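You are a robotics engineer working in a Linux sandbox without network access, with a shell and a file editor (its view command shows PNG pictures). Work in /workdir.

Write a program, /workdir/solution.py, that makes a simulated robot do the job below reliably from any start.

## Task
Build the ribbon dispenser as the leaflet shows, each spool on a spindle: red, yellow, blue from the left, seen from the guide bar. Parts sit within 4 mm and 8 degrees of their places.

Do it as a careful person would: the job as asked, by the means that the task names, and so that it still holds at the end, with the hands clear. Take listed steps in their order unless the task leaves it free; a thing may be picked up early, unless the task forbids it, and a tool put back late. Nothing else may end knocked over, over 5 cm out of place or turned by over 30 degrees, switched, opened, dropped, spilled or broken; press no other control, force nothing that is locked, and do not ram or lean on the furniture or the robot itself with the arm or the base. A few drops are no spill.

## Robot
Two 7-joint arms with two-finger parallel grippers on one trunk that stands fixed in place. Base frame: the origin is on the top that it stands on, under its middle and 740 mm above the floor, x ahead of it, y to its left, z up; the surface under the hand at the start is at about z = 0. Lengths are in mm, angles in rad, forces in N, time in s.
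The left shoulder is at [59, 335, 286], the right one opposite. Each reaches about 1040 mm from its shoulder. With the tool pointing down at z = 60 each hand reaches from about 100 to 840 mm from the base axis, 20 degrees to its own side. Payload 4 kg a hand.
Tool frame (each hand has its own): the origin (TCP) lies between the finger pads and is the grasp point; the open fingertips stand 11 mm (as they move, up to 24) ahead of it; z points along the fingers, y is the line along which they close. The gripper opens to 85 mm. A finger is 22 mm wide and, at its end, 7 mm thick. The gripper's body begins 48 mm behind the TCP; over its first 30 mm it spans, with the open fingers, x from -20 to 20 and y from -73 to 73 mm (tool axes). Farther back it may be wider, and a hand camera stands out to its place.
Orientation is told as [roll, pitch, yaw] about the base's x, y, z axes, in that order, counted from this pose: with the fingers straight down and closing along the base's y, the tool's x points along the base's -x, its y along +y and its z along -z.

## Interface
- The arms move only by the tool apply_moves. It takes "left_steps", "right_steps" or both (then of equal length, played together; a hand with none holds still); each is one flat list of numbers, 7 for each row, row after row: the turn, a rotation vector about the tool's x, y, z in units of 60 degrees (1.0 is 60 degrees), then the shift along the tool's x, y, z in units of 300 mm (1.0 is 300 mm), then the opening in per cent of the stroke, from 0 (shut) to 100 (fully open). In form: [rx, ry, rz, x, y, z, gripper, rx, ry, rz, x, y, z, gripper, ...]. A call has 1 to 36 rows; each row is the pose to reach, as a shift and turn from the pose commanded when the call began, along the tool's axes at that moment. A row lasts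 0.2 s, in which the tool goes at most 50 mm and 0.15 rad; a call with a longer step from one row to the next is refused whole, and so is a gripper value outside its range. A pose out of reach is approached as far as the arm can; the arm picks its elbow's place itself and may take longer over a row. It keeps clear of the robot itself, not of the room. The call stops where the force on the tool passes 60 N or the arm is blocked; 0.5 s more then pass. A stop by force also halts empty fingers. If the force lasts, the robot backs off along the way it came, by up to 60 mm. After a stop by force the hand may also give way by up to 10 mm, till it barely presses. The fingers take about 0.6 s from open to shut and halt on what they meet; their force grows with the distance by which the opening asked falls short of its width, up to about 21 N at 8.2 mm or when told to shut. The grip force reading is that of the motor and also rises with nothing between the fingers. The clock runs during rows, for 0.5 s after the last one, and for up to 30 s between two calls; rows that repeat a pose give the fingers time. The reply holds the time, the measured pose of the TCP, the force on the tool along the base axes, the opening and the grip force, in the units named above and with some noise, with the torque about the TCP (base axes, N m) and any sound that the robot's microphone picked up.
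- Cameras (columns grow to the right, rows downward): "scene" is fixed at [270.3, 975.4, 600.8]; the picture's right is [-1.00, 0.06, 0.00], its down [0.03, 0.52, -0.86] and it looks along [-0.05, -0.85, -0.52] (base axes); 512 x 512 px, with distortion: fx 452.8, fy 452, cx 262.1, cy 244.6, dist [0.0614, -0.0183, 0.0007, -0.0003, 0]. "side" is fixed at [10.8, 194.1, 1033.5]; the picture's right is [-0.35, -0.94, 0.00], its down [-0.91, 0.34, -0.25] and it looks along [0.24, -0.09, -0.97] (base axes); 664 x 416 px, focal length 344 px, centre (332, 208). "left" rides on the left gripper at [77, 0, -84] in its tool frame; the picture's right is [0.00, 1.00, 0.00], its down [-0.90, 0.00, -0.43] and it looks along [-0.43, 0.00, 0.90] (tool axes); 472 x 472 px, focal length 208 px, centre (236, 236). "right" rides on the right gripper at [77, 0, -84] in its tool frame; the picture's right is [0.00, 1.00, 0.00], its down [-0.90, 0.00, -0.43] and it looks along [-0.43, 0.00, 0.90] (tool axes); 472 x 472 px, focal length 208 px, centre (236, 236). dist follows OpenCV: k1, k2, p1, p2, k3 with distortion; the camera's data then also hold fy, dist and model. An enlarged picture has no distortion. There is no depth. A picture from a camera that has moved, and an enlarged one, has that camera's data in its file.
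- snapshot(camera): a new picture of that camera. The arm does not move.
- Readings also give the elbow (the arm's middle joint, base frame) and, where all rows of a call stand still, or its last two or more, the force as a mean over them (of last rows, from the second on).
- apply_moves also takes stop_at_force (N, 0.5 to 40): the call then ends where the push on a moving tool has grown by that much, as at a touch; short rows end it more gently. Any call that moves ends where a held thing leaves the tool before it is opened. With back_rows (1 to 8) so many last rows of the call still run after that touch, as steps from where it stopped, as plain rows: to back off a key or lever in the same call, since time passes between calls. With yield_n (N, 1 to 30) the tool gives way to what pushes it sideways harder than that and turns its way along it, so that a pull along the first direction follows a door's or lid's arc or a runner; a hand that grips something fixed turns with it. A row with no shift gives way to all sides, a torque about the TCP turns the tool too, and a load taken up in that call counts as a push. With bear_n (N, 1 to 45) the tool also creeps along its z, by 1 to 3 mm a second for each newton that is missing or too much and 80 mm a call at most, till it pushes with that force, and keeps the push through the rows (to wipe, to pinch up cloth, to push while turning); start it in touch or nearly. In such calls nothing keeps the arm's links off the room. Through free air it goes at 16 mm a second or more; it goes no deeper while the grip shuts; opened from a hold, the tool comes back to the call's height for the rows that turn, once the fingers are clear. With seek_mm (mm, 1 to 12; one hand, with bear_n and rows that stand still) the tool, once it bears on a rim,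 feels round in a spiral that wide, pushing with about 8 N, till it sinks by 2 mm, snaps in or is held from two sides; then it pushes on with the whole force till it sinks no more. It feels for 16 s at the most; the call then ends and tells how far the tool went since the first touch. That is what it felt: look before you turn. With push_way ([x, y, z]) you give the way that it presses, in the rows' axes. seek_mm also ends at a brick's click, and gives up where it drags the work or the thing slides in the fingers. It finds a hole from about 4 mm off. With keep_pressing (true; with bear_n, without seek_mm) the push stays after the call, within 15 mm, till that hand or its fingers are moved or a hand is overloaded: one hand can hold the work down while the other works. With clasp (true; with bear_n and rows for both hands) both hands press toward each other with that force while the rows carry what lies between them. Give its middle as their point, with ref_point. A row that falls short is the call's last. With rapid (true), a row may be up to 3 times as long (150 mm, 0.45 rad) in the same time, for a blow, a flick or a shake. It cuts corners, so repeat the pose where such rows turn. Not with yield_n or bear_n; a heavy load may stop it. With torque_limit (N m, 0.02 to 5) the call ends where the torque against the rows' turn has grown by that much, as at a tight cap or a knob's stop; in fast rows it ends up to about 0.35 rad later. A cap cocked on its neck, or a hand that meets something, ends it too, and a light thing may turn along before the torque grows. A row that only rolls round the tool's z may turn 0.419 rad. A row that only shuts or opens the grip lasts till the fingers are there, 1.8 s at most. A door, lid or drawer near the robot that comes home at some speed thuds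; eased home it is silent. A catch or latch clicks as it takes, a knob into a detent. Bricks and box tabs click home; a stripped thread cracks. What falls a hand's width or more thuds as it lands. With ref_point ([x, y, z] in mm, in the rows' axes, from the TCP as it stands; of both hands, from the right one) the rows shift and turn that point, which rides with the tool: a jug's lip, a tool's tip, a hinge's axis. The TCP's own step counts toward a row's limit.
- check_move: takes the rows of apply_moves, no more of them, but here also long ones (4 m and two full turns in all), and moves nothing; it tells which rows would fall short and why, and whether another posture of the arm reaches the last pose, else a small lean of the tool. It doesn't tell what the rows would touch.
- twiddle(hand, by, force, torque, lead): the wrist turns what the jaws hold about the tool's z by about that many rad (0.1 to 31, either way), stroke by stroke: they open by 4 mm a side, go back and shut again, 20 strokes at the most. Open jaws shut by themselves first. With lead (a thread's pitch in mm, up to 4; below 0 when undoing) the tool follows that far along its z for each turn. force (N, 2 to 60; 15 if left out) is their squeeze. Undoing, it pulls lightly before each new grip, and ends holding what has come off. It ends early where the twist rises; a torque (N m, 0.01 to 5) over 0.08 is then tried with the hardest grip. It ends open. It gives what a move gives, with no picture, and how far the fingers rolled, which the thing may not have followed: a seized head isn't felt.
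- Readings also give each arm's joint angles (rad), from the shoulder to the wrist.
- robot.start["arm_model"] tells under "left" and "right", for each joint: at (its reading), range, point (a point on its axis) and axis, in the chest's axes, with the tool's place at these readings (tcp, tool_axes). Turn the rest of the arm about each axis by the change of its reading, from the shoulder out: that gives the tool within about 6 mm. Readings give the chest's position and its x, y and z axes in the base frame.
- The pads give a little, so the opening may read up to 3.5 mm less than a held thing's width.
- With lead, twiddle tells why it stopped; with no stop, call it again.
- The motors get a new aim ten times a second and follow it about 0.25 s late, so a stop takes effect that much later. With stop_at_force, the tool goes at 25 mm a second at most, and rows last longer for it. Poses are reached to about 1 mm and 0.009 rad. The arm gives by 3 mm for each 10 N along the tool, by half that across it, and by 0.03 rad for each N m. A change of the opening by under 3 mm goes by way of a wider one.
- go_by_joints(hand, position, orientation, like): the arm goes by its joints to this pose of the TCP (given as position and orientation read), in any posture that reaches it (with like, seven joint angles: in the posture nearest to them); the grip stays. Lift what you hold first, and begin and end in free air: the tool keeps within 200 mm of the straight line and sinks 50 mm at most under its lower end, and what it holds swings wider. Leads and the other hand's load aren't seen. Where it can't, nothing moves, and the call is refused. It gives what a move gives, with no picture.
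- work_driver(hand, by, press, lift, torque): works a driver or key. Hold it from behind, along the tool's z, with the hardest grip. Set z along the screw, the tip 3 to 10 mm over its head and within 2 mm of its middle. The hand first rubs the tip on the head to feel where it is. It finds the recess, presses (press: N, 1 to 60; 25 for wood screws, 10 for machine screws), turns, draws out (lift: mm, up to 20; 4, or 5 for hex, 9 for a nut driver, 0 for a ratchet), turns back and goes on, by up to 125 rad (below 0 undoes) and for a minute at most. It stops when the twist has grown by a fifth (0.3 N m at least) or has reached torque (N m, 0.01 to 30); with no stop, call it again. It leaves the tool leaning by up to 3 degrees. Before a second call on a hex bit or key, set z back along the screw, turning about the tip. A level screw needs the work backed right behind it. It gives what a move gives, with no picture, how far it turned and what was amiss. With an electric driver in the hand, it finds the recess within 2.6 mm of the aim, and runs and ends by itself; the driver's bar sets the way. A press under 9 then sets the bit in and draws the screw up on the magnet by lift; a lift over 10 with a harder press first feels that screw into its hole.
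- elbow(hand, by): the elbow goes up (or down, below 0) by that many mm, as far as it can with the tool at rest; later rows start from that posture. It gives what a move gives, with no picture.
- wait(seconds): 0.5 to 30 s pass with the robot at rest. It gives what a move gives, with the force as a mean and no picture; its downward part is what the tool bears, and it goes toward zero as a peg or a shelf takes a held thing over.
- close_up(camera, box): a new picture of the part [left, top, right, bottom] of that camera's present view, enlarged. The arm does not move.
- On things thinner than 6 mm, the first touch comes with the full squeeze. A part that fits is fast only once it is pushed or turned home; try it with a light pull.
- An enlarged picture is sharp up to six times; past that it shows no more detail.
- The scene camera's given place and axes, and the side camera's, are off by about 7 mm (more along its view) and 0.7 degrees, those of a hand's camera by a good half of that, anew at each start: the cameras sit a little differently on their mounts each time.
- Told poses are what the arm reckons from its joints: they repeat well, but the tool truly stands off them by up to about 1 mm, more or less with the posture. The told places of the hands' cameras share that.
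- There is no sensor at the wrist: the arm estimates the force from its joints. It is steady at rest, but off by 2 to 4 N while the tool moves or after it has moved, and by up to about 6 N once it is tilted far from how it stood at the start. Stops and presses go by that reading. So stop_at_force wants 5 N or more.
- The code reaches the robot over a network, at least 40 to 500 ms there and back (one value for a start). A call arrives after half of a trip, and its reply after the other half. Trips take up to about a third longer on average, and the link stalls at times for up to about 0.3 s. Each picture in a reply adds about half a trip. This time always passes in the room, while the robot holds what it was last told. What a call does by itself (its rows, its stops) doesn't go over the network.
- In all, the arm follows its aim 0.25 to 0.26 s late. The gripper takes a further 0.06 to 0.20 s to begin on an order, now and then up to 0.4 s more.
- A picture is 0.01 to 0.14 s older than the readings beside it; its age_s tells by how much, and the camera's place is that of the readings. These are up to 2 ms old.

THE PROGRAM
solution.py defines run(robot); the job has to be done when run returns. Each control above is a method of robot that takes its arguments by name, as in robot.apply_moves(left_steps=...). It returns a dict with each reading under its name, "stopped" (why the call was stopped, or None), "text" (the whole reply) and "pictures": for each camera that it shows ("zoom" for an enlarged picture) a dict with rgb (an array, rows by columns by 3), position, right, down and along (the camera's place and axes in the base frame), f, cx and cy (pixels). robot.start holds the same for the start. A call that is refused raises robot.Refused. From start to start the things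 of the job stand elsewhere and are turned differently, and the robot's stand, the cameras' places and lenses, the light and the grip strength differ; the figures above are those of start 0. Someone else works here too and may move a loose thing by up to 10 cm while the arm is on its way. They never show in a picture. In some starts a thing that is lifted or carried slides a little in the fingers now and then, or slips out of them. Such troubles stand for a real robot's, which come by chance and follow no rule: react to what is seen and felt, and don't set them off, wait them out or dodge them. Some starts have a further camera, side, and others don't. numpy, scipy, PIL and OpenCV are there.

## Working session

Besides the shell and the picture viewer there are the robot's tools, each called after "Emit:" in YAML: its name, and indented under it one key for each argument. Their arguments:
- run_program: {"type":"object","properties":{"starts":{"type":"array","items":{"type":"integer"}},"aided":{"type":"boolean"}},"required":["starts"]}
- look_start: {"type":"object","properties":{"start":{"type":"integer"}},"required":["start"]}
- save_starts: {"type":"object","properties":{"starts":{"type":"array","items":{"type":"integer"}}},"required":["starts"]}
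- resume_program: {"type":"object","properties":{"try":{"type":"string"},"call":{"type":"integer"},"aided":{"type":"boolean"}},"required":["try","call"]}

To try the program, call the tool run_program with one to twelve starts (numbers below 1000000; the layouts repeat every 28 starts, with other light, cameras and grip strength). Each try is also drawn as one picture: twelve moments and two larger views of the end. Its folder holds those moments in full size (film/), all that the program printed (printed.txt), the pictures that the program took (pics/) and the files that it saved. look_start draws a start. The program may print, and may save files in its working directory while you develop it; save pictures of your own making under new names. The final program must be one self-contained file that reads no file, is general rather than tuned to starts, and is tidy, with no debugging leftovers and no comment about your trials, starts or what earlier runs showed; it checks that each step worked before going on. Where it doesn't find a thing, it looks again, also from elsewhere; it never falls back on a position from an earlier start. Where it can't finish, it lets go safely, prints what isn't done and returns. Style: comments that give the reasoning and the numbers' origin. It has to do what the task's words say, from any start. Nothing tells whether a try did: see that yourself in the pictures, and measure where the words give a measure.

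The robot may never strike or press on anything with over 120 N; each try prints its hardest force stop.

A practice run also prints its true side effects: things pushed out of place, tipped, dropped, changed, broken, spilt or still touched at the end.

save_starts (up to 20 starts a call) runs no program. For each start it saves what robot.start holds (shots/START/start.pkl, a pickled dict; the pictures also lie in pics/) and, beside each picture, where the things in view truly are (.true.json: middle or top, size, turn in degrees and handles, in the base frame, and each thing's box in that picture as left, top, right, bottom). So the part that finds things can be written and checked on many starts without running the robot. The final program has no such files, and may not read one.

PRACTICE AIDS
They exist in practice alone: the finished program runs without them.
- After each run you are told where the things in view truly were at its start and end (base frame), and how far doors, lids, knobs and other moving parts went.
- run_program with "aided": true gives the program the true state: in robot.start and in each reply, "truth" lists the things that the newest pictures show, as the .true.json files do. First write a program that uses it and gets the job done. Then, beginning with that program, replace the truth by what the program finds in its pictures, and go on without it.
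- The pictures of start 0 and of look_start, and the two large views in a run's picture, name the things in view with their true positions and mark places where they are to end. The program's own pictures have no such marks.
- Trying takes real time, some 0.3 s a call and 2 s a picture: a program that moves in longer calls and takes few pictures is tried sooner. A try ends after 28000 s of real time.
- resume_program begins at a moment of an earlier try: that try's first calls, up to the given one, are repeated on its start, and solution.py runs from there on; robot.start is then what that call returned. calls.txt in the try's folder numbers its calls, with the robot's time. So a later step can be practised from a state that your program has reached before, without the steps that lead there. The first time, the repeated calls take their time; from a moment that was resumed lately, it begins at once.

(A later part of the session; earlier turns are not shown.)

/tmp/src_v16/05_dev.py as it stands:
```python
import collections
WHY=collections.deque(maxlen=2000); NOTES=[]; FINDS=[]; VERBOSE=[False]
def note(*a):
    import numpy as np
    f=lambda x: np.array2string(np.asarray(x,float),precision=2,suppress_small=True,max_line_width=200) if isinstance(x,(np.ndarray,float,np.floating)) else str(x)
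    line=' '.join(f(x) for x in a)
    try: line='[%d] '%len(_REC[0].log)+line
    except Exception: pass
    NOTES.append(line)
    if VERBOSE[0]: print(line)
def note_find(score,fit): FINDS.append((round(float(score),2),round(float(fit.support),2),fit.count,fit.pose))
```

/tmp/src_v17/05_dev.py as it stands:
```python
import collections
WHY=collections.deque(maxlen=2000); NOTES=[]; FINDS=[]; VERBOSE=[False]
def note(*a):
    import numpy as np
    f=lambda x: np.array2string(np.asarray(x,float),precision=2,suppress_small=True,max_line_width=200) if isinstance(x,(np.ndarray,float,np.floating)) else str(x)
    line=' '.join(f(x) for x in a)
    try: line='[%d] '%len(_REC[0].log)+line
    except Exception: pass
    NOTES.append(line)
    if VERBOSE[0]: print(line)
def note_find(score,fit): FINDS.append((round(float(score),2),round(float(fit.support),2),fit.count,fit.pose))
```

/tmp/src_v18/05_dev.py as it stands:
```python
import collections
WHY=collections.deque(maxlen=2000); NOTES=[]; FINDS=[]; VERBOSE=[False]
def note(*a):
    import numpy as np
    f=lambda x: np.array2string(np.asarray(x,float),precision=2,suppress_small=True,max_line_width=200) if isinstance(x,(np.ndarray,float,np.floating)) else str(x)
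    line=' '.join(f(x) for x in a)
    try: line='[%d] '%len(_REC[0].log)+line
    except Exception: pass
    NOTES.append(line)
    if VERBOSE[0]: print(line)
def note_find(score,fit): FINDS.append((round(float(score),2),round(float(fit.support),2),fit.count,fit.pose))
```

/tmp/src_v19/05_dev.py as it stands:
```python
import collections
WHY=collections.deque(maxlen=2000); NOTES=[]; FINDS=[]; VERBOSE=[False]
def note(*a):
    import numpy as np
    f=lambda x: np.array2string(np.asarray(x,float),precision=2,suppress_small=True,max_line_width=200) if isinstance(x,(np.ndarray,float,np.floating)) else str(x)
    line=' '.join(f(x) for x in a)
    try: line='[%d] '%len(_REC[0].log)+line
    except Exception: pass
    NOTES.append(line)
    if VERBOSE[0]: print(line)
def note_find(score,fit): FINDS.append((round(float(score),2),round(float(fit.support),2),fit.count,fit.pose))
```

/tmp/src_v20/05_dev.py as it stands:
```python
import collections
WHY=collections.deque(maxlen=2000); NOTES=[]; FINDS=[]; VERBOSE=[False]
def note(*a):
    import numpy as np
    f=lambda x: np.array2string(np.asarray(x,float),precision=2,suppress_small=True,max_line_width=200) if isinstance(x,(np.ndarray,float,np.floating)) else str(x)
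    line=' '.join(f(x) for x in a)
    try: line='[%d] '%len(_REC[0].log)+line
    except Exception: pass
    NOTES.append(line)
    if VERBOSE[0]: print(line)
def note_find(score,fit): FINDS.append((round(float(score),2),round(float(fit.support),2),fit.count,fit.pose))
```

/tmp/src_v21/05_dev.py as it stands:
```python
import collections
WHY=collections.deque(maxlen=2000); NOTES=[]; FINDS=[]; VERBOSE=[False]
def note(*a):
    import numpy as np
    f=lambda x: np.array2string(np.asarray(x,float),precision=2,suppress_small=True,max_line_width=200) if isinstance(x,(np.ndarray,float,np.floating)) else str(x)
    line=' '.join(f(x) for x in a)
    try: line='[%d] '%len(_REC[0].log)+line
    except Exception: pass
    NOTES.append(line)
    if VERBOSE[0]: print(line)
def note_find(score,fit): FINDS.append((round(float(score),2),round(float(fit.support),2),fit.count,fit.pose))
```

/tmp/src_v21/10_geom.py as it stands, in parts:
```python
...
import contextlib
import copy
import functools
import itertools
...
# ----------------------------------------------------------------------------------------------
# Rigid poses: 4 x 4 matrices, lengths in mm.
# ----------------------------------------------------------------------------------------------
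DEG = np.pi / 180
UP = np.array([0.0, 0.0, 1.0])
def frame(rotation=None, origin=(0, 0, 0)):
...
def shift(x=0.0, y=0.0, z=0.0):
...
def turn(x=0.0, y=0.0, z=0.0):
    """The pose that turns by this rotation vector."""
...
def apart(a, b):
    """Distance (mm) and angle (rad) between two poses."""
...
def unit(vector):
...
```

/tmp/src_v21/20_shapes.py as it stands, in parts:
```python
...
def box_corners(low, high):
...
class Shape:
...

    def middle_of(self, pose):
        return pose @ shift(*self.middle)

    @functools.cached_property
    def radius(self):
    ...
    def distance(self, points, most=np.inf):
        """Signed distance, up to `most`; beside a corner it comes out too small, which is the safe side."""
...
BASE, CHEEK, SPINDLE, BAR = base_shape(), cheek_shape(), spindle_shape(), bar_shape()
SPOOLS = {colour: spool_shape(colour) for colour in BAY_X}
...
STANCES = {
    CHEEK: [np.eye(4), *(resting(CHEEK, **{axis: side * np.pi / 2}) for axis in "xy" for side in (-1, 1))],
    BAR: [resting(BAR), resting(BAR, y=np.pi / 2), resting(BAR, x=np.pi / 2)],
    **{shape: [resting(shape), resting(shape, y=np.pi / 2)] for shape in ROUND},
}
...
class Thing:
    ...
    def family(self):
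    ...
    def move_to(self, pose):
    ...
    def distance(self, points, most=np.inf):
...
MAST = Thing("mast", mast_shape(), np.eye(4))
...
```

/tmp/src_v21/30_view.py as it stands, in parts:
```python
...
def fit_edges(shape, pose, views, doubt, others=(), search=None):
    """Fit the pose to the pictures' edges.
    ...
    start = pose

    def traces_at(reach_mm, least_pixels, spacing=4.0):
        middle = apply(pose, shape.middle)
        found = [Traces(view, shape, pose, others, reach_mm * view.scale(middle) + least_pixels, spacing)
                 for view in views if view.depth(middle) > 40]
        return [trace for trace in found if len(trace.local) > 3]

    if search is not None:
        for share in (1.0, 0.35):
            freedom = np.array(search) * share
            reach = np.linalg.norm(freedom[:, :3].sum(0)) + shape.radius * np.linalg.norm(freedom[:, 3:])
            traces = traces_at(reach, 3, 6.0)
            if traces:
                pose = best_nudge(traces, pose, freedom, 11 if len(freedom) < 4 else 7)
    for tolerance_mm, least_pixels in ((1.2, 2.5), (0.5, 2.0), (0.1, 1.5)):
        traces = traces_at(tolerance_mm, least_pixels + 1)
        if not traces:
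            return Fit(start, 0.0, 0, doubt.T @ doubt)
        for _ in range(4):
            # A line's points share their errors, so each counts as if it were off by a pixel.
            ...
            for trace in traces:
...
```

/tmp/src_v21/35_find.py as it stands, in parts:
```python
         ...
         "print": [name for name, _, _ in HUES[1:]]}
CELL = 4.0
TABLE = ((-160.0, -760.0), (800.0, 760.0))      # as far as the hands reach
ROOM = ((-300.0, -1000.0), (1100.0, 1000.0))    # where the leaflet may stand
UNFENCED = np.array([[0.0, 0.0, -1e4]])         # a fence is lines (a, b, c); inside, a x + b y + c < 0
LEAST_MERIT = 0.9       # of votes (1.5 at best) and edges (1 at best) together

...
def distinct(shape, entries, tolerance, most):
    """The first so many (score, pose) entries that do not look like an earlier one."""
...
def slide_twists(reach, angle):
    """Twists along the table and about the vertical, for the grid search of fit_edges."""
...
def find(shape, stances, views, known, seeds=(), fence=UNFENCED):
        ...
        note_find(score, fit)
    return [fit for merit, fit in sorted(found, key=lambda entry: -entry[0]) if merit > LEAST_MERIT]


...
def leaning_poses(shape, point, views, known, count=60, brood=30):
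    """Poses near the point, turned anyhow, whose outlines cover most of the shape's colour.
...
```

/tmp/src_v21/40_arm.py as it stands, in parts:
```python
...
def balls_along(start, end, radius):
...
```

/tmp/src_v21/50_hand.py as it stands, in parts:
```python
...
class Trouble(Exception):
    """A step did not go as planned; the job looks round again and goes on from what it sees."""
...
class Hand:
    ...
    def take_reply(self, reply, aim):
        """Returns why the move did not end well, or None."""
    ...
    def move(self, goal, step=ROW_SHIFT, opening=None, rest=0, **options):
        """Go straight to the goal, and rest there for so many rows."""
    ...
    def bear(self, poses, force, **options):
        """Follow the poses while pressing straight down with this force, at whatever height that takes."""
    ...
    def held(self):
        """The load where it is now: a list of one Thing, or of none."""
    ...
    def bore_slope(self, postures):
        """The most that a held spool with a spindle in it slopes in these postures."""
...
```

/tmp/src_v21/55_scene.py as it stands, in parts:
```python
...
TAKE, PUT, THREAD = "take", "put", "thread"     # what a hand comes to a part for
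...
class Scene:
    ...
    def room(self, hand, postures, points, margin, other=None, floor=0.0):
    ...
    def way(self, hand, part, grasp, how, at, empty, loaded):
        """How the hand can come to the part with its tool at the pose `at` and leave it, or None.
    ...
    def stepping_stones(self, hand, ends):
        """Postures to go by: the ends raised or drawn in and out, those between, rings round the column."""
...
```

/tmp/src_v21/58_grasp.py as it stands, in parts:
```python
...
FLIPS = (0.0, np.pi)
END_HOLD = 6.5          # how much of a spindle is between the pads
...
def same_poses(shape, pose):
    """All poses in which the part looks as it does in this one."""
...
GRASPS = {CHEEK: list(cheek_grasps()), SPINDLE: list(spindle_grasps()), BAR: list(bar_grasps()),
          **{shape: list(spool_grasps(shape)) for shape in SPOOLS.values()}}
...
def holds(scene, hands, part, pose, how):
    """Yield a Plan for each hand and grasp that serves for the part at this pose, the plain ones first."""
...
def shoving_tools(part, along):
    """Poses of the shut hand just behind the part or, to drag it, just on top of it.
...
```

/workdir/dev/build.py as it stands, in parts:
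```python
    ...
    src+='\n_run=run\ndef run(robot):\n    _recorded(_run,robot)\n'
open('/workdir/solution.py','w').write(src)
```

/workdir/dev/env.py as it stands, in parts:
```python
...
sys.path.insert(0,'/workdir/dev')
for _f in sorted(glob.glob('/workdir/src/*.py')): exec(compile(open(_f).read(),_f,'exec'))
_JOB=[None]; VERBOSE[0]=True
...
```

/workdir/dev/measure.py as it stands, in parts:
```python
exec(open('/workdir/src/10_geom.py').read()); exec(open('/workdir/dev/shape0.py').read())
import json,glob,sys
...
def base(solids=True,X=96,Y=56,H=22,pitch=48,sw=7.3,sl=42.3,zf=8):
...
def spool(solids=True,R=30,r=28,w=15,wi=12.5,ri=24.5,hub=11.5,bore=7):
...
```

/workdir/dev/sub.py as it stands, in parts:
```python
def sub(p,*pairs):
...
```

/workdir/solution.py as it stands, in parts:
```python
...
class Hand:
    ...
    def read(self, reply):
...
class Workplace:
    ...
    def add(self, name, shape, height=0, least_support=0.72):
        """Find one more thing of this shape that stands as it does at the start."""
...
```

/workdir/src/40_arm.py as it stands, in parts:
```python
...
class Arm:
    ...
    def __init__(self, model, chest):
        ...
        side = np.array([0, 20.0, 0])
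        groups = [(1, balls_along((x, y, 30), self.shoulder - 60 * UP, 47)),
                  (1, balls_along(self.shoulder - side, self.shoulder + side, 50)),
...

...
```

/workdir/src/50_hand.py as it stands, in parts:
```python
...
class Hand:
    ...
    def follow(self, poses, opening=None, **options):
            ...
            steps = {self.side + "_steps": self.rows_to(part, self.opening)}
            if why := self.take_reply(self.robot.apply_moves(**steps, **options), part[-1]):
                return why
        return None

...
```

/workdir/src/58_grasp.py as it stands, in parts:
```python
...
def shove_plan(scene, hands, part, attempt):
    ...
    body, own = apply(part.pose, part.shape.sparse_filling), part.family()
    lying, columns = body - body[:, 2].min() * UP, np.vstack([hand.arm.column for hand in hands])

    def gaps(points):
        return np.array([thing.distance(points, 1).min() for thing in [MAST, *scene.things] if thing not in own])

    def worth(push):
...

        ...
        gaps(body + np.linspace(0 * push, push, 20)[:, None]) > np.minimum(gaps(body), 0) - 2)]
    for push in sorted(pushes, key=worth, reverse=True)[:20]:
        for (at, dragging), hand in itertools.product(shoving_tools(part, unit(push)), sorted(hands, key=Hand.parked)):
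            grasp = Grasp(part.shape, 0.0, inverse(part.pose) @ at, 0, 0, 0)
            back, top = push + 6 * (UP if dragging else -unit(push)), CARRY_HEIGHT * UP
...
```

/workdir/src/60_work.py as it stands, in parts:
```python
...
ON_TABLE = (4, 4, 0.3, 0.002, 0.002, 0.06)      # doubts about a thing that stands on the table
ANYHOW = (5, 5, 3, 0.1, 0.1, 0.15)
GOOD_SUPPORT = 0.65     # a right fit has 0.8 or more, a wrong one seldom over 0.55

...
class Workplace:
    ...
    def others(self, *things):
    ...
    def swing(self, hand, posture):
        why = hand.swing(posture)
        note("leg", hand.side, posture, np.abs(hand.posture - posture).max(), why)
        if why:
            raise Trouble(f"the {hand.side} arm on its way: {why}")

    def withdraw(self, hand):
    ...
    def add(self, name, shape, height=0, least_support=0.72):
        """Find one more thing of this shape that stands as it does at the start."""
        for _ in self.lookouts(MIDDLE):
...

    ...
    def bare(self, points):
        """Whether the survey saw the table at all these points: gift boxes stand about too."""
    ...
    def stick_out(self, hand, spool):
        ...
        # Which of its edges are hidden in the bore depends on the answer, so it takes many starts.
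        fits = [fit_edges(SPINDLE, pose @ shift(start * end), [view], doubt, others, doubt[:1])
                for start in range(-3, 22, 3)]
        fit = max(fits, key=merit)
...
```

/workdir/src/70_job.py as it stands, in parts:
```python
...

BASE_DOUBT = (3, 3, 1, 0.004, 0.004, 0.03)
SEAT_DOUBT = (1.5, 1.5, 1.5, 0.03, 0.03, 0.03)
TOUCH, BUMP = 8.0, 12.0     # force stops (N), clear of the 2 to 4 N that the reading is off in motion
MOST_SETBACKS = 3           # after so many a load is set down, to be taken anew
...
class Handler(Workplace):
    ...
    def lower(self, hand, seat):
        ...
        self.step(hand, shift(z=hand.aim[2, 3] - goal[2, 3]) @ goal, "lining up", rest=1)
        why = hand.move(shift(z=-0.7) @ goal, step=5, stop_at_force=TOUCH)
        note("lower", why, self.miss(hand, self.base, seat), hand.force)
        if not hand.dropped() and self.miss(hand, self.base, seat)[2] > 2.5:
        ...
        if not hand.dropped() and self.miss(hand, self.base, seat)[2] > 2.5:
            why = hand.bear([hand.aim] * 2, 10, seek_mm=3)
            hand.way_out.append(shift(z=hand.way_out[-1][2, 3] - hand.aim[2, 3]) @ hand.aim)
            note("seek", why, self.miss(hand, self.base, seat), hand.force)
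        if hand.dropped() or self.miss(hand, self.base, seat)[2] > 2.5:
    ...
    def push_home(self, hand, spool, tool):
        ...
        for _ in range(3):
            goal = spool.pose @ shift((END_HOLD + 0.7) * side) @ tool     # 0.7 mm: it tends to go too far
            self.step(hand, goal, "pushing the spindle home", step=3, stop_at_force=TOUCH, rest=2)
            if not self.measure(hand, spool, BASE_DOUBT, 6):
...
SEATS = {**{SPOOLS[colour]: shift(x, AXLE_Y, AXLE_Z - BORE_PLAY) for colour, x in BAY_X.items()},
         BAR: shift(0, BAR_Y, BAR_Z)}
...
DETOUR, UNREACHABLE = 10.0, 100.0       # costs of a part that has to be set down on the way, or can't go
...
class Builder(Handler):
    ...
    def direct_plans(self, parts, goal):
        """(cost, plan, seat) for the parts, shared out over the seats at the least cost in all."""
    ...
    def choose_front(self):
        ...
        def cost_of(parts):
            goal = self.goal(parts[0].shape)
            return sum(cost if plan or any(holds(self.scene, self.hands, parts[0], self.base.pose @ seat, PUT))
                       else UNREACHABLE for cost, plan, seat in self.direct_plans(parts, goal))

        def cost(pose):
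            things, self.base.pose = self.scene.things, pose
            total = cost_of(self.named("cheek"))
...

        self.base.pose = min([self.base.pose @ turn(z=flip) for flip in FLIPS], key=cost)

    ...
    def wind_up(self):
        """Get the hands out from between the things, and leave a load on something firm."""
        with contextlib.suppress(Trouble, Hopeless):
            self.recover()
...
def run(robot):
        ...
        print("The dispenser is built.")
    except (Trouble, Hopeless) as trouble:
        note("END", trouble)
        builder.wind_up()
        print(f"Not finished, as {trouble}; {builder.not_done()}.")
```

```bash
cd /workdir; for d in runs/025_*; do grep ' thread ' $d/notes.txt | sed -E 's/\[[^]]*\]//2; s/\[[^]]*\]//2' | awk -v d=$d '{printf "%s/%s/%s/%s  ", $3,$4,$5,$6; if ($3<14) printf "\n"}' ; done; sed -n '/\[481\]/,/\[499\]/p' runs/025_start26/notes.txt | cut -c1-150
```

```text
31.33/0.27/-0.16/0.  22.2/0.33/0.04/0.  12.61/0.37/0.05/0.  
30.16/-0.21/0.06/0.  21.48/-0.14/0.12/0.  12.04/0.03/0.27/0.  
30.48/-0.52/-0.04/0.  21.59/0.06/0.23/0.  11.87/0.09/0.2/0.  
31.27/-0.04/0.3/0.  21.81/0.24/0.25/0.  12.28/0.19/0.2/0.  
30.81/0.05/-0.25/0.  21.25/-0.01/-0.37/0.  11.85/0.04/-0.38/0.  
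30.71/-0.14/-0.02/0.  21.7/0.08/0.04/0.  12.31/0.12/0.08/0.  
30.74/-0.47/-0.16/0.  22.12/-0.03/-0.18/0.  12.34/0.02/-0.46/0.  
30.19/-0.42/-0.16/0.  21.23/0.06/-0.04/0.  12.19/0.08/0.01/0.  
30.92/-0.29/0.02/0.  22.38/0.26/-0.03/0.  13.16/0.38/0.18/0.  
31.54/0.92/0.22/0.  22.34/0.97/0.3/0.  12.61/1.08/0.11/0.  
30.51/0.55/0.15/0.  21.87/1.5/0.23/0.  15.06/4.39/0.26/0.  12.44/4.86/-0.06/0.3  
31.37/0.66/0.42/0.  21.41/-0.31/0.43/0.  18.32/5.38/0.76/0.  12.64/6.09/0.49/-0.46  
30.45/-0.03/0.07/0.  21.37/-0.05/0.2/0.  12.37/-0.03/0.11/0.  
30.25/0.23/0.1/0.  20.72/0.26/0.03/0.  12.05/0.08/0.17/0.  
30.66/-0.17/-0.06/0.  20.84/-0.15/-0.09/0.  11.82/-0.32/-0.01/0.  
29.99/-0.22/-0.16/0.  21.14/0.01/0.12/0.  12.03/-0.08/0.02/0.  
30.57/-0.03/-0.05/0.  21.01/0.07/0./0.  11.97/0.24/-0.09/0.  
30.5/0.06/-0.18/0.  21.07/0.25/-0.29/0.  11.77/0.3/-0.16/0.  
32.68/1.96/0.74/0.  23.15/1.92/0.54/-0.44  14.14/2.16/0.43/-0.44  12.29/2.2/0.55/-0.44  
31.41/0.27/0.13/0.  21.99/0.27/0.33/0.  12.86/0.32/0.36/0.  
30.46/0.09/0.34/0.  21.18/0.27/0.25/0.  12.22/0.19/0.04/0.  
31.7/1.4/0.14/0.  22.53/1.63/0.13/0.  13.92/2.72/0.25/0.  
30./0.19/0.26/0.  20.13/0.12/0.28/0.  12.65/0.44/0.2/0.  
30.23/-0.1/0.42/0.  20.68/-0.16/0.39/0.  11.98/-0.06/0.43/0.  
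[481] load free spindle 0.67 0.89 219 [  0.29   0.53   1.76   0.79 -39.43   0.94]
[481] load spindle 0.89 219 [  0.29   0.53   1.76   0.79 -39.43   0.94]
[482] measure yellow spool 0.93 866 [-0.04 -0.09  0.86  5.46 -3.92 -9.92]
[484] measure yellow spool 0.89 440 [ 0.   -0.3  -0.65 -5.97  4.3  -0.36]
[487] measure yellow spool 0.87 629 [ 0.06  0.24  0.14  1.83 -1.31  0.81]
[487] thread 30.25 0.23 [-30.25   0.42  -0.1 ] [-0.44  0.62 -1.89] 0.1 0.
[489] measure yellow spool 0.91 614 [ 0.09 -0.02 -0.13 -3.64  2.62 -0.73]
[489] thread 20.72 0.26 [-20.72   0.21  -0.2 ] [ 0.05  0.41 -0.98] 0.03 0.
[491] measure yellow spool 0.97 575 [ 0.06 -0.26  0.13 -0.15  0.11 -0.12]
[491] thread 12.05 0.08 [-12.05   0.25   0.07] [-0.03  0.07 -2.64] 0.17 0.
[496] measure yellow spool 0.92 759 [ 0.    0.21 -0.09  0.04 -0.03  0.32]
[497] stick 0.98 94 -0.01 [0.62, 0.98, 0.47, 0.29, 0.3, 0.36, 0.47, 0.54, 0.29]
[499] take yellow spool left 0.63 0. 0.
```

```bash
cd /workdir; cat > dev/final.py <<'EOF'
"""Build the final solution.py: the sources without the practice aids."""
import ast,glob,re,sys,builtins,collections
src=''.join(open(f).read() for f in sorted(glob.glob('/workdir/src/*.py')) if not f.endswith('05_dev.py'))
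lines=src.split('\n'); drop={i for i,l in enumerate(lines) if l.rstrip().endswith('#dev')}
for n in ast.walk(ast.parse(src)):
    if isinstance(n,ast.Expr) and isinstance(n.value,ast.Call) and getattr(n.value.func,'id','') in('note','note_find'):
        drop|=set(range(n.lineno-1,n.end_lineno))
out='\n'.join(l.rstrip() for i,l in enumerate(lines) if i not in drop)
out=re.sub(r'\n{4,}','\n\n\n',out)
out=re.sub(r'\n+(# -{20,}\n# (?!-))',r'\n\n\n\1',out)
tree=ast.parse(out)
open(sys.argv[1] if len(sys.argv)>1 else '/workdir/solution.py','w').write(out)
words=collections.Counter()
for n in ast.walk(tree):
    if isinstance(n,ast.Name) and isinstance(n.ctx,ast.Load): words[n.id]+=1
    if isinstance(n,ast.Attribute) and isinstance(n.ctx,ast.Load): words[n.attr]+=1
top=set()
for n in ast.walk(tree):
    if isinstance(n,(ast.FunctionDef,ast.ClassDef)):
        top.add(n.name)
        if not words[n.name] and not n.name.startswith('__') and n.name!='run': print('unused def',n.name,n.lineno)
    if isinstance(n,(ast.Import,ast.ImportFrom)):
        for a in n.names:
            top.add(a.asname or a.name)
            if not words[a.asname or a.name]: print('unused import',a.name)
    if isinstance(n,ast.Attribute) and isinstance(n.ctx,ast.Store) and not words[n.attr]: print('unused attr',n.attr,n.lineno)
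    if isinstance(n,ast.FunctionDef):
        loads={m.id for m in ast.walk(n) if isinstance(m,ast.Name) and isinstance(m.ctx,ast.Load)}
        for m in ast.walk(n):
            if isinstance(m,ast.Name) and isinstance(m.ctx,ast.Store) and m.id not in loads and m.id!='_': print('unused var',m.id,m.lineno)
        for a in n.args.args:
            if a.arg not in loads and a.arg!='self': print('unused arg',a.arg,n.name)
for n in tree.body:
    if isinstance(n,ast.Assign):
        for m in ast.walk(n.targets[0]):
            if isinstance(m,ast.Name):
                top.add(m.id)
                if not words[m.id]: print('unused const',m.id)
import symtable
def undefined(t):
    for s in t.get_symbols():
        if s.is_global() and s.is_referenced() and s.get_name() not in top and not hasattr(builtins,s.get_name()): print('UNDEFINED',s.get_name(),t.get_name())
    for c in t.get_children(): undefined(c)
undefined(symtable.symtable(out,'s','exec'))
L=out.split('\n'); print(len(L),'lines; over 110:',sum(len(l)>110 for l in L))
EOF
python3 dev/final.py /tmp/final.py; awk 'length>110 {print FILENAME": "FNR": "length}' /tmp/final.py | wc -l; awk 'length>110 {print FNR": "$0}' /tmp/final.py
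```

```text
unused def middle_of 157
unused var why 2061
unused var why 2063
unused var why 2161
unused var why 2165
UNDEFINED colour top
UNDEFINED shape top
UNDEFINED name top
UNDEFINED x top
UNDEFINED y top
2526 lines; over 110: 29
29
589:         place = self.offsets[1:-1] + self.STEP / 2 * (left - right) / np.minimum(left - 2 * mid + right, -1e-6)
676:     beside = max((fit_edges(shape, best.pose @ shift(x), views, doubt, others) for x in (-6, -3, 3, 6)), key=merit)
858:     found = [(scores[k], frame(rotations[k], middles[k]) @ shift(*-shape.middle)) for k in best[np.argsort(-scores[best])]]
880: FINGER_BALLS = np.vstack([balls_along((0, -50, -60), (0, 50, -60), 34), balls_along((0, -40, -5), (0, 40, -5), 34)])
1205:             rays = np.c_[(4 * np.c_[columns, rows] - view.centre) / view.f, np.ones(len(rows))] @ view.camera[:3, :3].T
1226:         for a, b, c in self.fence[(box_corners(low, high)[:, :2] @ self.fence[:, :2].T + self.fence[:, 2]).max(0) > -reach]:
1236:         """The least room in mm beyond the margin; other is the other arm's posture, if not its present one."""
1347:         stones = [stone for stone in self.stepping_stones(hand, ends) if hand.bore_slope(stone[None]) < steepest]
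1442:     for lean, flip in itertools.product(np.array([90, -90, 135, -135]) * DEG, FLIPS):     # on an edge, or upside down
1576:     aims = [part.middle, *(part.middle + share * (end - part.middle) for share in (0.5, 0.85) for end in ends)]
1598:         return np.array([thing.distance(points, 1).min() for thing in [MAST, *scene.things] if thing not in own])
1609:         for (at, dragging), hand in itertools.product(shoving_tools(part, unit(push)), sorted(hands, key=Hand.parked)):
1838:         bores = [spool.pose for spool in self.scene.things if spool.shape in SPOOLS.values() and not spool.riders]
1844:         fits = [fit_edges(shape, pose, whole, ANYHOW, things) for pose in leaning_poses(shape, point, whole, things)]
1864:         if shape not in STANCES:        # base and rests look the same both ways round, but for what they carry
1886:             for _, pose in distinct(thing.shape, [(fit, fit.pose) for fit in fits], 8, 4) + [(None, thing.pose)]:
1946:         doubt = np.array([3 * along_x, 0.7 * along_y, 3 * along_z, 0.01 * about_x, 0.08 * about_y, 0.01 * about_z])
1953:             unmoved = max((fit_edges(held.shape, held.pose, views, doubt * play, things) for play in plays), key=merit)
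1960:             swung = [shift(*pivot) @ turn(*angle * y) @ shift(*-pivot) @ held.pose for angle in (0, 0.25, -0.25, 0.5, -0.5)]
2061:             why = hand.bear([shift(*share * push) @ way.at for share in np.linspace(-0.2, 1, 24).clip(0)], TOUCH)
2119:             if all(thing.distance(points + 5 * UP).min() > 0 for thing in self.others(part)) and self.bare(points):
2279:         seats = self.free_slots if thing.shape is CHEEK else [SEATS[thing.shape]] if thing.shape in SEATS else []
2297:         fixed = [thing for part in self.upper_parts for thing in (part.riders if part in unplaced else part.family())]
2323:             return [(hand, grasp) for grasp in GRASPS[part.shape] if grasp.level < level for hand in self.hands]
2346:             return sum(cost if plan or any(holds(self.scene, self.hands, parts[0], self.base.pose @ seat, PUT))
2426:         part.move_to(min(same_poses(part.shape, self.base.pose @ seat), key=lambda pose: apart(pose, part.pose)[1]))
2439:         fit = fit_edges(self.base.shape, self.base.pose, views, BASE_DOUBT, self.others(self.base), slide_twists(5, 0.04))
2450:             raised = [fit_edges(part.shape, shift(z=height) @ pose @ turn(y=rise / 84), views, SEAT_DOUBT, others,
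2451:                                 np.diag([2, 2, 3, 0, 0, 0])[:3]) for height, rise in ((5, 0), (7, 7), (7, -7))]
```

```bash
cd /workdir; cp -r src /tmp/src_v22; python3 - <<'EOF'
exec(open('/workdir/dev/sub.py').read())
s=open('/workdir/src/10_geom.py').read()
head='''"""Builds the ribbon dispenser: four cheeks, three spools on their spindles, and the guide bar.

The program keeps a model of every thing on the table. It finds them with the hand cameras, by
colour and then by fitting their edges, and measures again from close before each grasp and each
insertion. One hand works at a time, on ways that are checked against the model, while the other
waits. Each step is checked by the fingers' width, by touch or by a picture; whatever has slid,
fallen or been moved is looked for anew, and the job goes on from what is then seen.

Lengths are in mm, angles in rad and forces in N.
"""

'''
open('/workdir/src/10_geom.py','w').write(head+s.replace('import copy\n','').replace('4 x 4 matrices, lengths in mm.','4 x 4 matrices.'))
sub('20_shapes.py',('''    def middle_of(self, pose):
        return pose @ shift(*self.middle)

''',''))
sub('30_view.py',
('''        place = self.offsets[1:-1] + self.STEP / 2 * (left - right) / np.minimum(left - 2 * mid + right, -1e-6)
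''','''        bend = np.minimum(left - 2 * mid + right, -1e-6)        # of the parabola through the three samples
        place = self.offsets[1:-1] + self.STEP / 2 * (left - right) / bend
'''),
('''    beside = max((fit_edges(shape, best.pose @ shift(x), views, doubt, others) for x in (-6, -3, 3, 6)), key=merit)
''','''    fits = [fit_edges(shape, best.pose @ shift(x), views, doubt, others) for x in (-6, -3, 3, 6)]
    beside = max(fits, key=merit)
'''),
('''    if search is not None:
        for share in (1.0, 0.35):
''','''    if search is not None:
        for share in (1.0, 0.35):       # a coarse grid, then a fine one round its winner
'''),
('''    for tolerance_mm, least_pixels in ((1.2, 2.5), (0.5, 2.0), (0.1, 1.5)):
''','''    # Least squares, drawn to edges within an ever narrower band, so that stray edges drop out.
    for tolerance_mm, least_pixels in ((1.2, 2.5), (0.5, 2.0), (0.1, 1.5)):
'''))
sub('35_find.py',
('''    found = [(scores[k], frame(rotations[k], middles[k]) @ shift(*-shape.middle)) for k in best[np.argsort(-scores[best])]]
''','''    found = [(scores[k], frame(rotations[k], middles[k]) @ shift(*-shape.middle))
             for k in best[np.argsort(-scores[best])]]
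'''),
('''    return [fit for merit, fit in sorted(found, key=lambda entry: -entry[0]) if merit > LEAST_MERIT]''',
 '''    return [fit for total, fit in sorted(found, key=lambda entry: -entry[0]) if total > LEAST_TOTAL]'''),
('LEAST_MERIT = 0.9       #','LEAST_TOTAL = 0.9       #'),
('CELL = 4.0\n','CELL = 4.0      # of the grid of votes: half the width of the thinnest part, the bar\n'))
sub('40_arm.py',
('''FINGER_BALLS = np.vstack([balls_along((0, -50, -60), (0, 50, -60), 34), balls_along((0, -40, -5), (0, 40, -5), 34)])''',
'''FINGER_BALLS = np.vstack([balls_along((0, -50, -60), (0, 50, -60), 34),
                          balls_along((0, -40, -5), (0, 40, -5), 34)])'''),
('''        groups = [(1, balls_along((x, y, 30)''','''        # (link, balls) from the column out; the radii are the links' as the cameras show them.
        groups = [(1, balls_along((x, y, 30)'''))
sub('50_hand.py',
('''            if why := self.take_reply(self.robot.apply_moves(**steps, **options), part[-1]):
                return why
''','''            try:
                reply = self.robot.apply_moves(**steps, **options)
            except self.robot.Refused as refusal:
                return f"refused: {refusal}"
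            if why := self.take_reply(reply, part[-1]):
                return why
'''))
sub('55_scene.py',
('''            rays = np.c_[(4 * np.c_[columns, rows] - view.centre) / view.f, np.ones(len(rows))] @ view.camera[:3, :3].T
            rays = rays[rays[:, 2] < -0.3]
''','''            rays = np.c_[(4 * np.c_[columns, rows] - view.centre) / view.f, np.ones(len(rows))]
            rays = rays @ view.camera[:3, :3].T
            rays = rays[rays[:, 2] < -0.3]      # flatter rays tell the distance too badly
'''),
('''        for a, b, c in self.fence[(box_corners(low, high)[:, :2] @ self.fence[:, :2].T + self.fence[:, 2]).max(0) > -reach]:
''','''        beyond = box_corners(low, high)[:, :2] @ self.fence[:, :2].T + self.fence[:, 2]
        for a, b, c in self.fence[beyond.max(0) > -reach]:
'''),
('''"""The least room in mm beyond the margin; other is the other arm's posture, if not its present one."""''',
 '''"""The least room beyond the margin; `other` is the other arm's posture, if not its present one."""'''),
('''        stones = [stone for stone in self.stepping_stones(hand, ends) if hand.bore_slope(stone[None]) < steepest]
        nodes = np.array([*ends, *(stone for stone in stones if room(stone[None]) > 0)])
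''','''        stones = [stone for stone in self.stepping_stones(hand, ends)
                  if hand.bore_slope(stone[None]) < steepest and room(stone[None]) > 0]
        nodes = np.array([*ends, *stones])
'''))
sub('58_grasp.py',
('''    for lean, flip in itertools.product(np.array([90, -90, 135, -135]) * DEG, FLIPS):     # on an edge, or upside down
''','''    # Fallen onto an edge, or upside down.
    for lean, flip in itertools.product(np.array([90, -90, 135, -135]) * DEG, FLIPS):
'''),
('''    aims = [part.middle, *(part.middle + share * (end - part.middle) for share in (0.5, 0.85) for end in ends)]
''','''    aims = [part.middle] + [part.middle + share * (end - part.middle)
                            for share in (0.5, 0.85) for end in ends]
'''),
('''    def gaps(points):
        return np.array([thing.distance(points, 1).min() for thing in [MAST, *scene.things] if thing not in own])
''','''    obstacles = [thing for thing in [MAST, *scene.things] if thing not in own]

    def gaps(points):
        return np.array([thing.distance(points, 1).min() for thing in obstacles])
'''),
('''hand.arm.column for hand in hands])

    obstacles''','''hand.arm.column for hand in hands])
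    obstacles'''),
('''    for push in sorted(pushes, key=worth, reverse=True)[:20]:
        for (at, dragging), hand in itertools.product(shoving_tools(part, unit(push)), sorted(hands, key=Hand.parked)):
''','''    hands = sorted(hands, key=Hand.parked)
    for push in sorted(pushes, key=worth, reverse=True)[:20]:
        for (at, dragging), hand in itertools.product(shoving_tools(part, unit(push)), hands):
'''))
sub('60_work.py',
('GOOD_SUPPORT = 0.65     # a right fit has 0.8 or more, a wrong one seldom over 0.55',
 '# Shade and glints hide up to a fifth of a right fit\'s edges; a wrong fit meets up to half by chance.\nGOOD_SUPPORT = 0.65'),
('ANYHOW = (5, 5, 3, 0.1, 0.1, 0.15)\n','ANYHOW = (5, 5, 3, 0.1, 0.1, 0.15)              # and about one that leans on something\n'),
('''        why = hand.swing(posture)
        note("leg", hand.side, posture, np.abs(hand.posture - posture).max(), why)
        if why:
            raise Trouble(f"the {hand.side} arm on its way: {why}")
''','''        if why := hand.swing(posture):
            raise Trouble(f"the {hand.side} arm on its way: {why}")
        note("leg", hand.side, posture, np.abs(hand.posture - posture).max())
'''),
('''        bores = [spool.pose for spool in self.scene.things if spool.shape in SPOOLS.values() and not spool.riders]
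''','''        bores = [spool.pose for spool in self.scene.things
                 if spool.shape in SPOOLS.values() and not spool.riders]
'''),
('''        fits = [fit_edges(shape, pose, whole, ANYHOW, things) for pose in leaning_poses(shape, point, whole, things)]
''','''        poses = leaning_poses(shape, point, whole, things)
        fits = [fit_edges(shape, pose, whole, ANYHOW, things) for pose in poses]
'''),
('''        if shape not in STANCES:        # base and rests look the same both ways round, but for what they carry
''','''        if shape not in STANCES:        # base and rests look alike both ways round, but for their riders
'''),
('''            for _, pose in distinct(thing.shape, [(fit, fit.pose) for fit in fits], 8, 4) + [(None, thing.pose)]:
''','''            likely = distinct(thing.shape, [(fit, fit.pose) for fit in fits], 8, 4)
            for pose in [pose for _, pose in likely] + [thing.pose]:
'''),
('''        doubt = np.array([3 * along_x, 0.7 * along_y, 3 * along_z, 0.01 * about_x, 0.08 * about_y, 0.01 * about_z])
''','''        doubt = np.array([3 * along_x, 0.7 * along_y, 3 * along_z,
                          0.01 * about_x, 0.08 * about_y, 0.01 * about_z])
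'''),
('''            unmoved = max((fit_edges(held.shape, held.pose, views, doubt * play, things) for play in plays), key=merit)
''','''            fits = [fit_edges(held.shape, held.pose, views, doubt * play, things) for play in plays]
            unmoved = max(fits, key=merit)
'''),
('''            swung = [shift(*pivot) @ turn(*angle * y) @ shift(*-pivot) @ held.pose for angle in (0, 0.25, -0.25, 0.5, -0.5)]
''','''            swung = [shift(*pivot) @ turn(*angle * y) @ shift(*-pivot) @ held.pose
                     for angle in (0, 0.25, -0.25, 0.5, -0.5)]
'''))
sub('70_job.py',
('''BASE_DOUBT = (3, 3, 1, 0.004, 0.004, 0.03)
SEAT_DOUBT = (1.5, 1.5, 1.5, 0.03, 0.03, 0.03)
''','''BASE_DOUBT = (3, 3, 1, 0.004, 0.004, 0.03)          # its height is as unsure as the camera's place
SEAT_DOUBT = (1.5, 1.5, 1.5, 0.03, 0.03, 0.03)      # the play of a part in its seat
'''),
('''            why = hand.bear([shift(*share * push) @ way.at for share in np.linspace(-0.2, 1, 24).clip(0)], TOUCH)
        else:
            why = hand.move(shift(*push) @ way.at, step=5, stop_at_force=BUMP)
        note("shoved", dragging, why, hand.force,''','''            shares = np.linspace(-0.2, 1, 24).clip(0)       # the first rows stand still, to find the touch
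            hand.bear([shift(*share * push) @ way.at for share in shares], TOUCH)
        else:
            hand.move(shift(*push) @ way.at, step=5, stop_at_force=BUMP)
        note("shoved", dragging, hand.force,'''),
('''            if all(thing.distance(points + 5 * UP).min() > 0 for thing in self.others(part)) and self.bare(points):
''','''            free = all(thing.distance(points + 5 * UP).min() > 0 for thing in self.others(part))
            if free and self.bare(points):
'''),
('''        why = hand.move(shift(z=-0.7) @ goal, step=5, stop_at_force=TOUCH)
        note("lower", why, ''','''        hand.move(shift(z=-0.7) @ goal, step=5, stop_at_force=TOUCH)        # poses are reached to about 1 mm
        note("lower", '''),
('''            why = hand.bear([hand.aim] * 2, 10, seek_mm=3)''','''            hand.bear([hand.aim] * 2, 10, seek_mm=3)'''),
('note("seek", why, ','note("seek", '),
('''            goal = spool.pose @ shift((END_HOLD + 0.7) * side) @ tool     # 0.7 mm: it tends to go too far
''','''            # Aim a little short: a second push mends too little, but none mends too much.
            goal = spool.pose @ shift((END_HOLD + 0.7) * side) @ tool
'''),
('''        seats = self.free_slots if thing.shape is CHEEK else [SEATS[thing.shape]] if thing.shape in SEATS else []
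''','''        seats = [SEATS[thing.shape]] if thing.shape in SEATS else self.free_slots * (thing.shape is CHEEK)
'''),
('''        fixed = [thing for part in self.upper_parts for thing in (part.riders if part in unplaced else part.family())]
''','''        fixed = [thing for part in self.upper_parts
                 for thing in (part.riders if part in unplaced else part.family())]
'''),
('''            return [(hand, grasp) for grasp in GRASPS[part.shape] if grasp.level < level for hand in self.hands]
''','''            better = [grasp for grasp in GRASPS[part.shape] if grasp.level < level]
            return [(hand, grasp) for grasp in better for hand in self.hands]
'''),
('''            goal = self.goal(parts[0].shape)
            return sum(cost if plan or any(holds(self.scene, self.hands, parts[0], self.base.pose @ seat, PUT))
                       else UNREACHABLE for cost, plan, seat in self.direct_plans(parts, goal))
''','''            total = 0.0
            for cost, plan, seat in self.direct_plans(parts, self.goal(parts[0].shape)):
                possible = plan or any(holds(self.scene, self.hands, parts[0], self.base.pose @ seat, PUT))
                total += cost if possible else UNREACHABLE
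            return total
'''),
('''        def cost(pose):
            things, self.base.pose''','''        def cost_of_all(pose):
            things, self.base.pose'''),
('for flip in FLIPS], key=cost)','for flip in FLIPS], key=cost_of_all)'),
('''        part.move_to(min(same_poses(part.shape, self.base.pose @ seat), key=lambda pose: apart(pose, part.pose)[1]))
''','''        poses = same_poses(part.shape, self.base.pose @ seat)
        part.move_to(min(poses, key=lambda pose: apart(pose, part.pose)[1]))
'''),
('''        fit = fit_edges(self.base.shape, self.base.pose, views, BASE_DOUBT, self.others(self.base), slide_twists(5, 0.04))
''','''        fit = fit_edges(self.base.shape, self.base.pose, views, BASE_DOUBT, self.others(self.base),
                        slide_twists(5, 0.04))
'''),
('''            raised = [fit_edges(part.shape, shift(z=height) @ pose @ turn(y=rise / 84), views, SEAT_DOUBT, others,
                                np.diag([2, 2, 3, 0, 0, 0])[:3]) for height, rise in ((5, 0), (7, 7), (7, -7))]
''','''            starts = [shift(z=up) @ pose @ turn(y=rise / 84) for up, rise in ((5, 0), (7, 7), (7, -7))]
            search = np.diag([2, 2, 3, 0, 0, 0])[:3]
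            raised = [fit_edges(part.shape, start, views, SEAT_DOUBT, others, search) for start in starts]
'''),
('''    except (Trouble, Hopeless) as trouble:
        note("END", trouble)
''','''    except Exception as trouble:        # whatever ends the job, nothing may be left in the hands
        note("END", __import__("traceback").format_exc())
'''))
EOF
python3 dev/final.py /tmp/final.py; awk 'length>110 {print FNR": "$0}' /tmp/final.py; grep -n -i 'start\b.*#\|#.*\(trial\|run\b\|runs\|start\|tried\|seen in\|practice\|tends\)' /tmp/final.py
```

```text
UNDEFINED colour top
UNDEFINED shape top
UNDEFINED name top
UNDEFINED x top
UNDEFINED y top
2566 lines; over 110: 0
98:# The things. Sizes were measured on enlarged pictures of the parts. Every part's x axis runs
874:# Arms: kinematics from robot.start["arm_model"], and balls round the links for collisions.
1652:# What is on the table at the start: name, shape, how many, and the height of its origin.
2006:        # Which of its edges are hidden in the bore depends on the answer, so it takes many starts.
```

```bash
cd /workdir; python3 - <<'EOF'
exec(open('/workdir/dev/sub.py').read())
sub('60_work.py',('# What is on the table at the start: name','# What the table holds to begin with: name'),
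('so it takes many starts.','so it takes many guesses.'),
('''        fits = [fit_edges(SPINDLE, pose @ shift(start * end), [view], doubt, others, doubt[:1])
                for start in range(-3, 22, 3)]''','''        fits = [fit_edges(SPINDLE, pose @ shift(guess * end), [view], doubt, others, doubt[:1])
                for guess in range(-3, 22, 3)]'''),
('that stands as it does at the start."""','that stands as it is laid out, upright."""'))
sub('70_job.py',('with contextlib.suppress(Trouble, Hopeless):','with contextlib.suppress(Exception):'),
('''            starts = [shift(z=up)''','''            guesses = [shift(z=up)'''),
('''raised = [fit_edges(part.shape, start, views, SEAT_DOUBT, others, search) for start in starts]''','''raised = [fit_edges(part.shape, guess, views, SEAT_DOUBT, others, search) for guess in guesses]'''))
EOF
python3 dev/final.py; python3 -c "import solution"; cat runs/02[0-3]_*/notes.txt runs/01[5]_*/notes.txt | grep 'TROUBLE' | cut -d' ' -f3- | cut -c1-70 | sort | uniq -c | sort -rn | head -20
```

```text
UNDEFINED colour top
UNDEFINED shape top
UNDEFINED name top
UNDEFINED x top
UNDEFINED y top
2566 lines; over 110: 0
     13 the cheek has slid in the fingers
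      6 the cheek is not where it should be
      4 the left arm on its way: refused: it found no way there; nothing moved
      4 the cheek does not go into its place
      3 the left arm on its way: the cheek has left the fingers
      2 the yellow spool has slid in the fingers
      2 the spindle has slid in the fingers
      2 drawing back: the spindle has left the fingers
      2 drawing back: the bar has left the fingers
      2 coming down: the cheek has left the fingers
      1 the yellow spool is not where it should be
      1 the spindle does not go into the yellow spool
      1 the right arm on its way: the red spool has left the fingers
      1 the right arm on its way: the cheek has left the fingers
      1 the right arm on its way: the bar has left the fingers
      1 the red spool is not where it should be
      1 the red spool has slid in the fingers
      1 the left arm on its way: the bar has left the fingers
      1 the bar is not where it should be
      1 drawing back: the cheek has left the fingers
```

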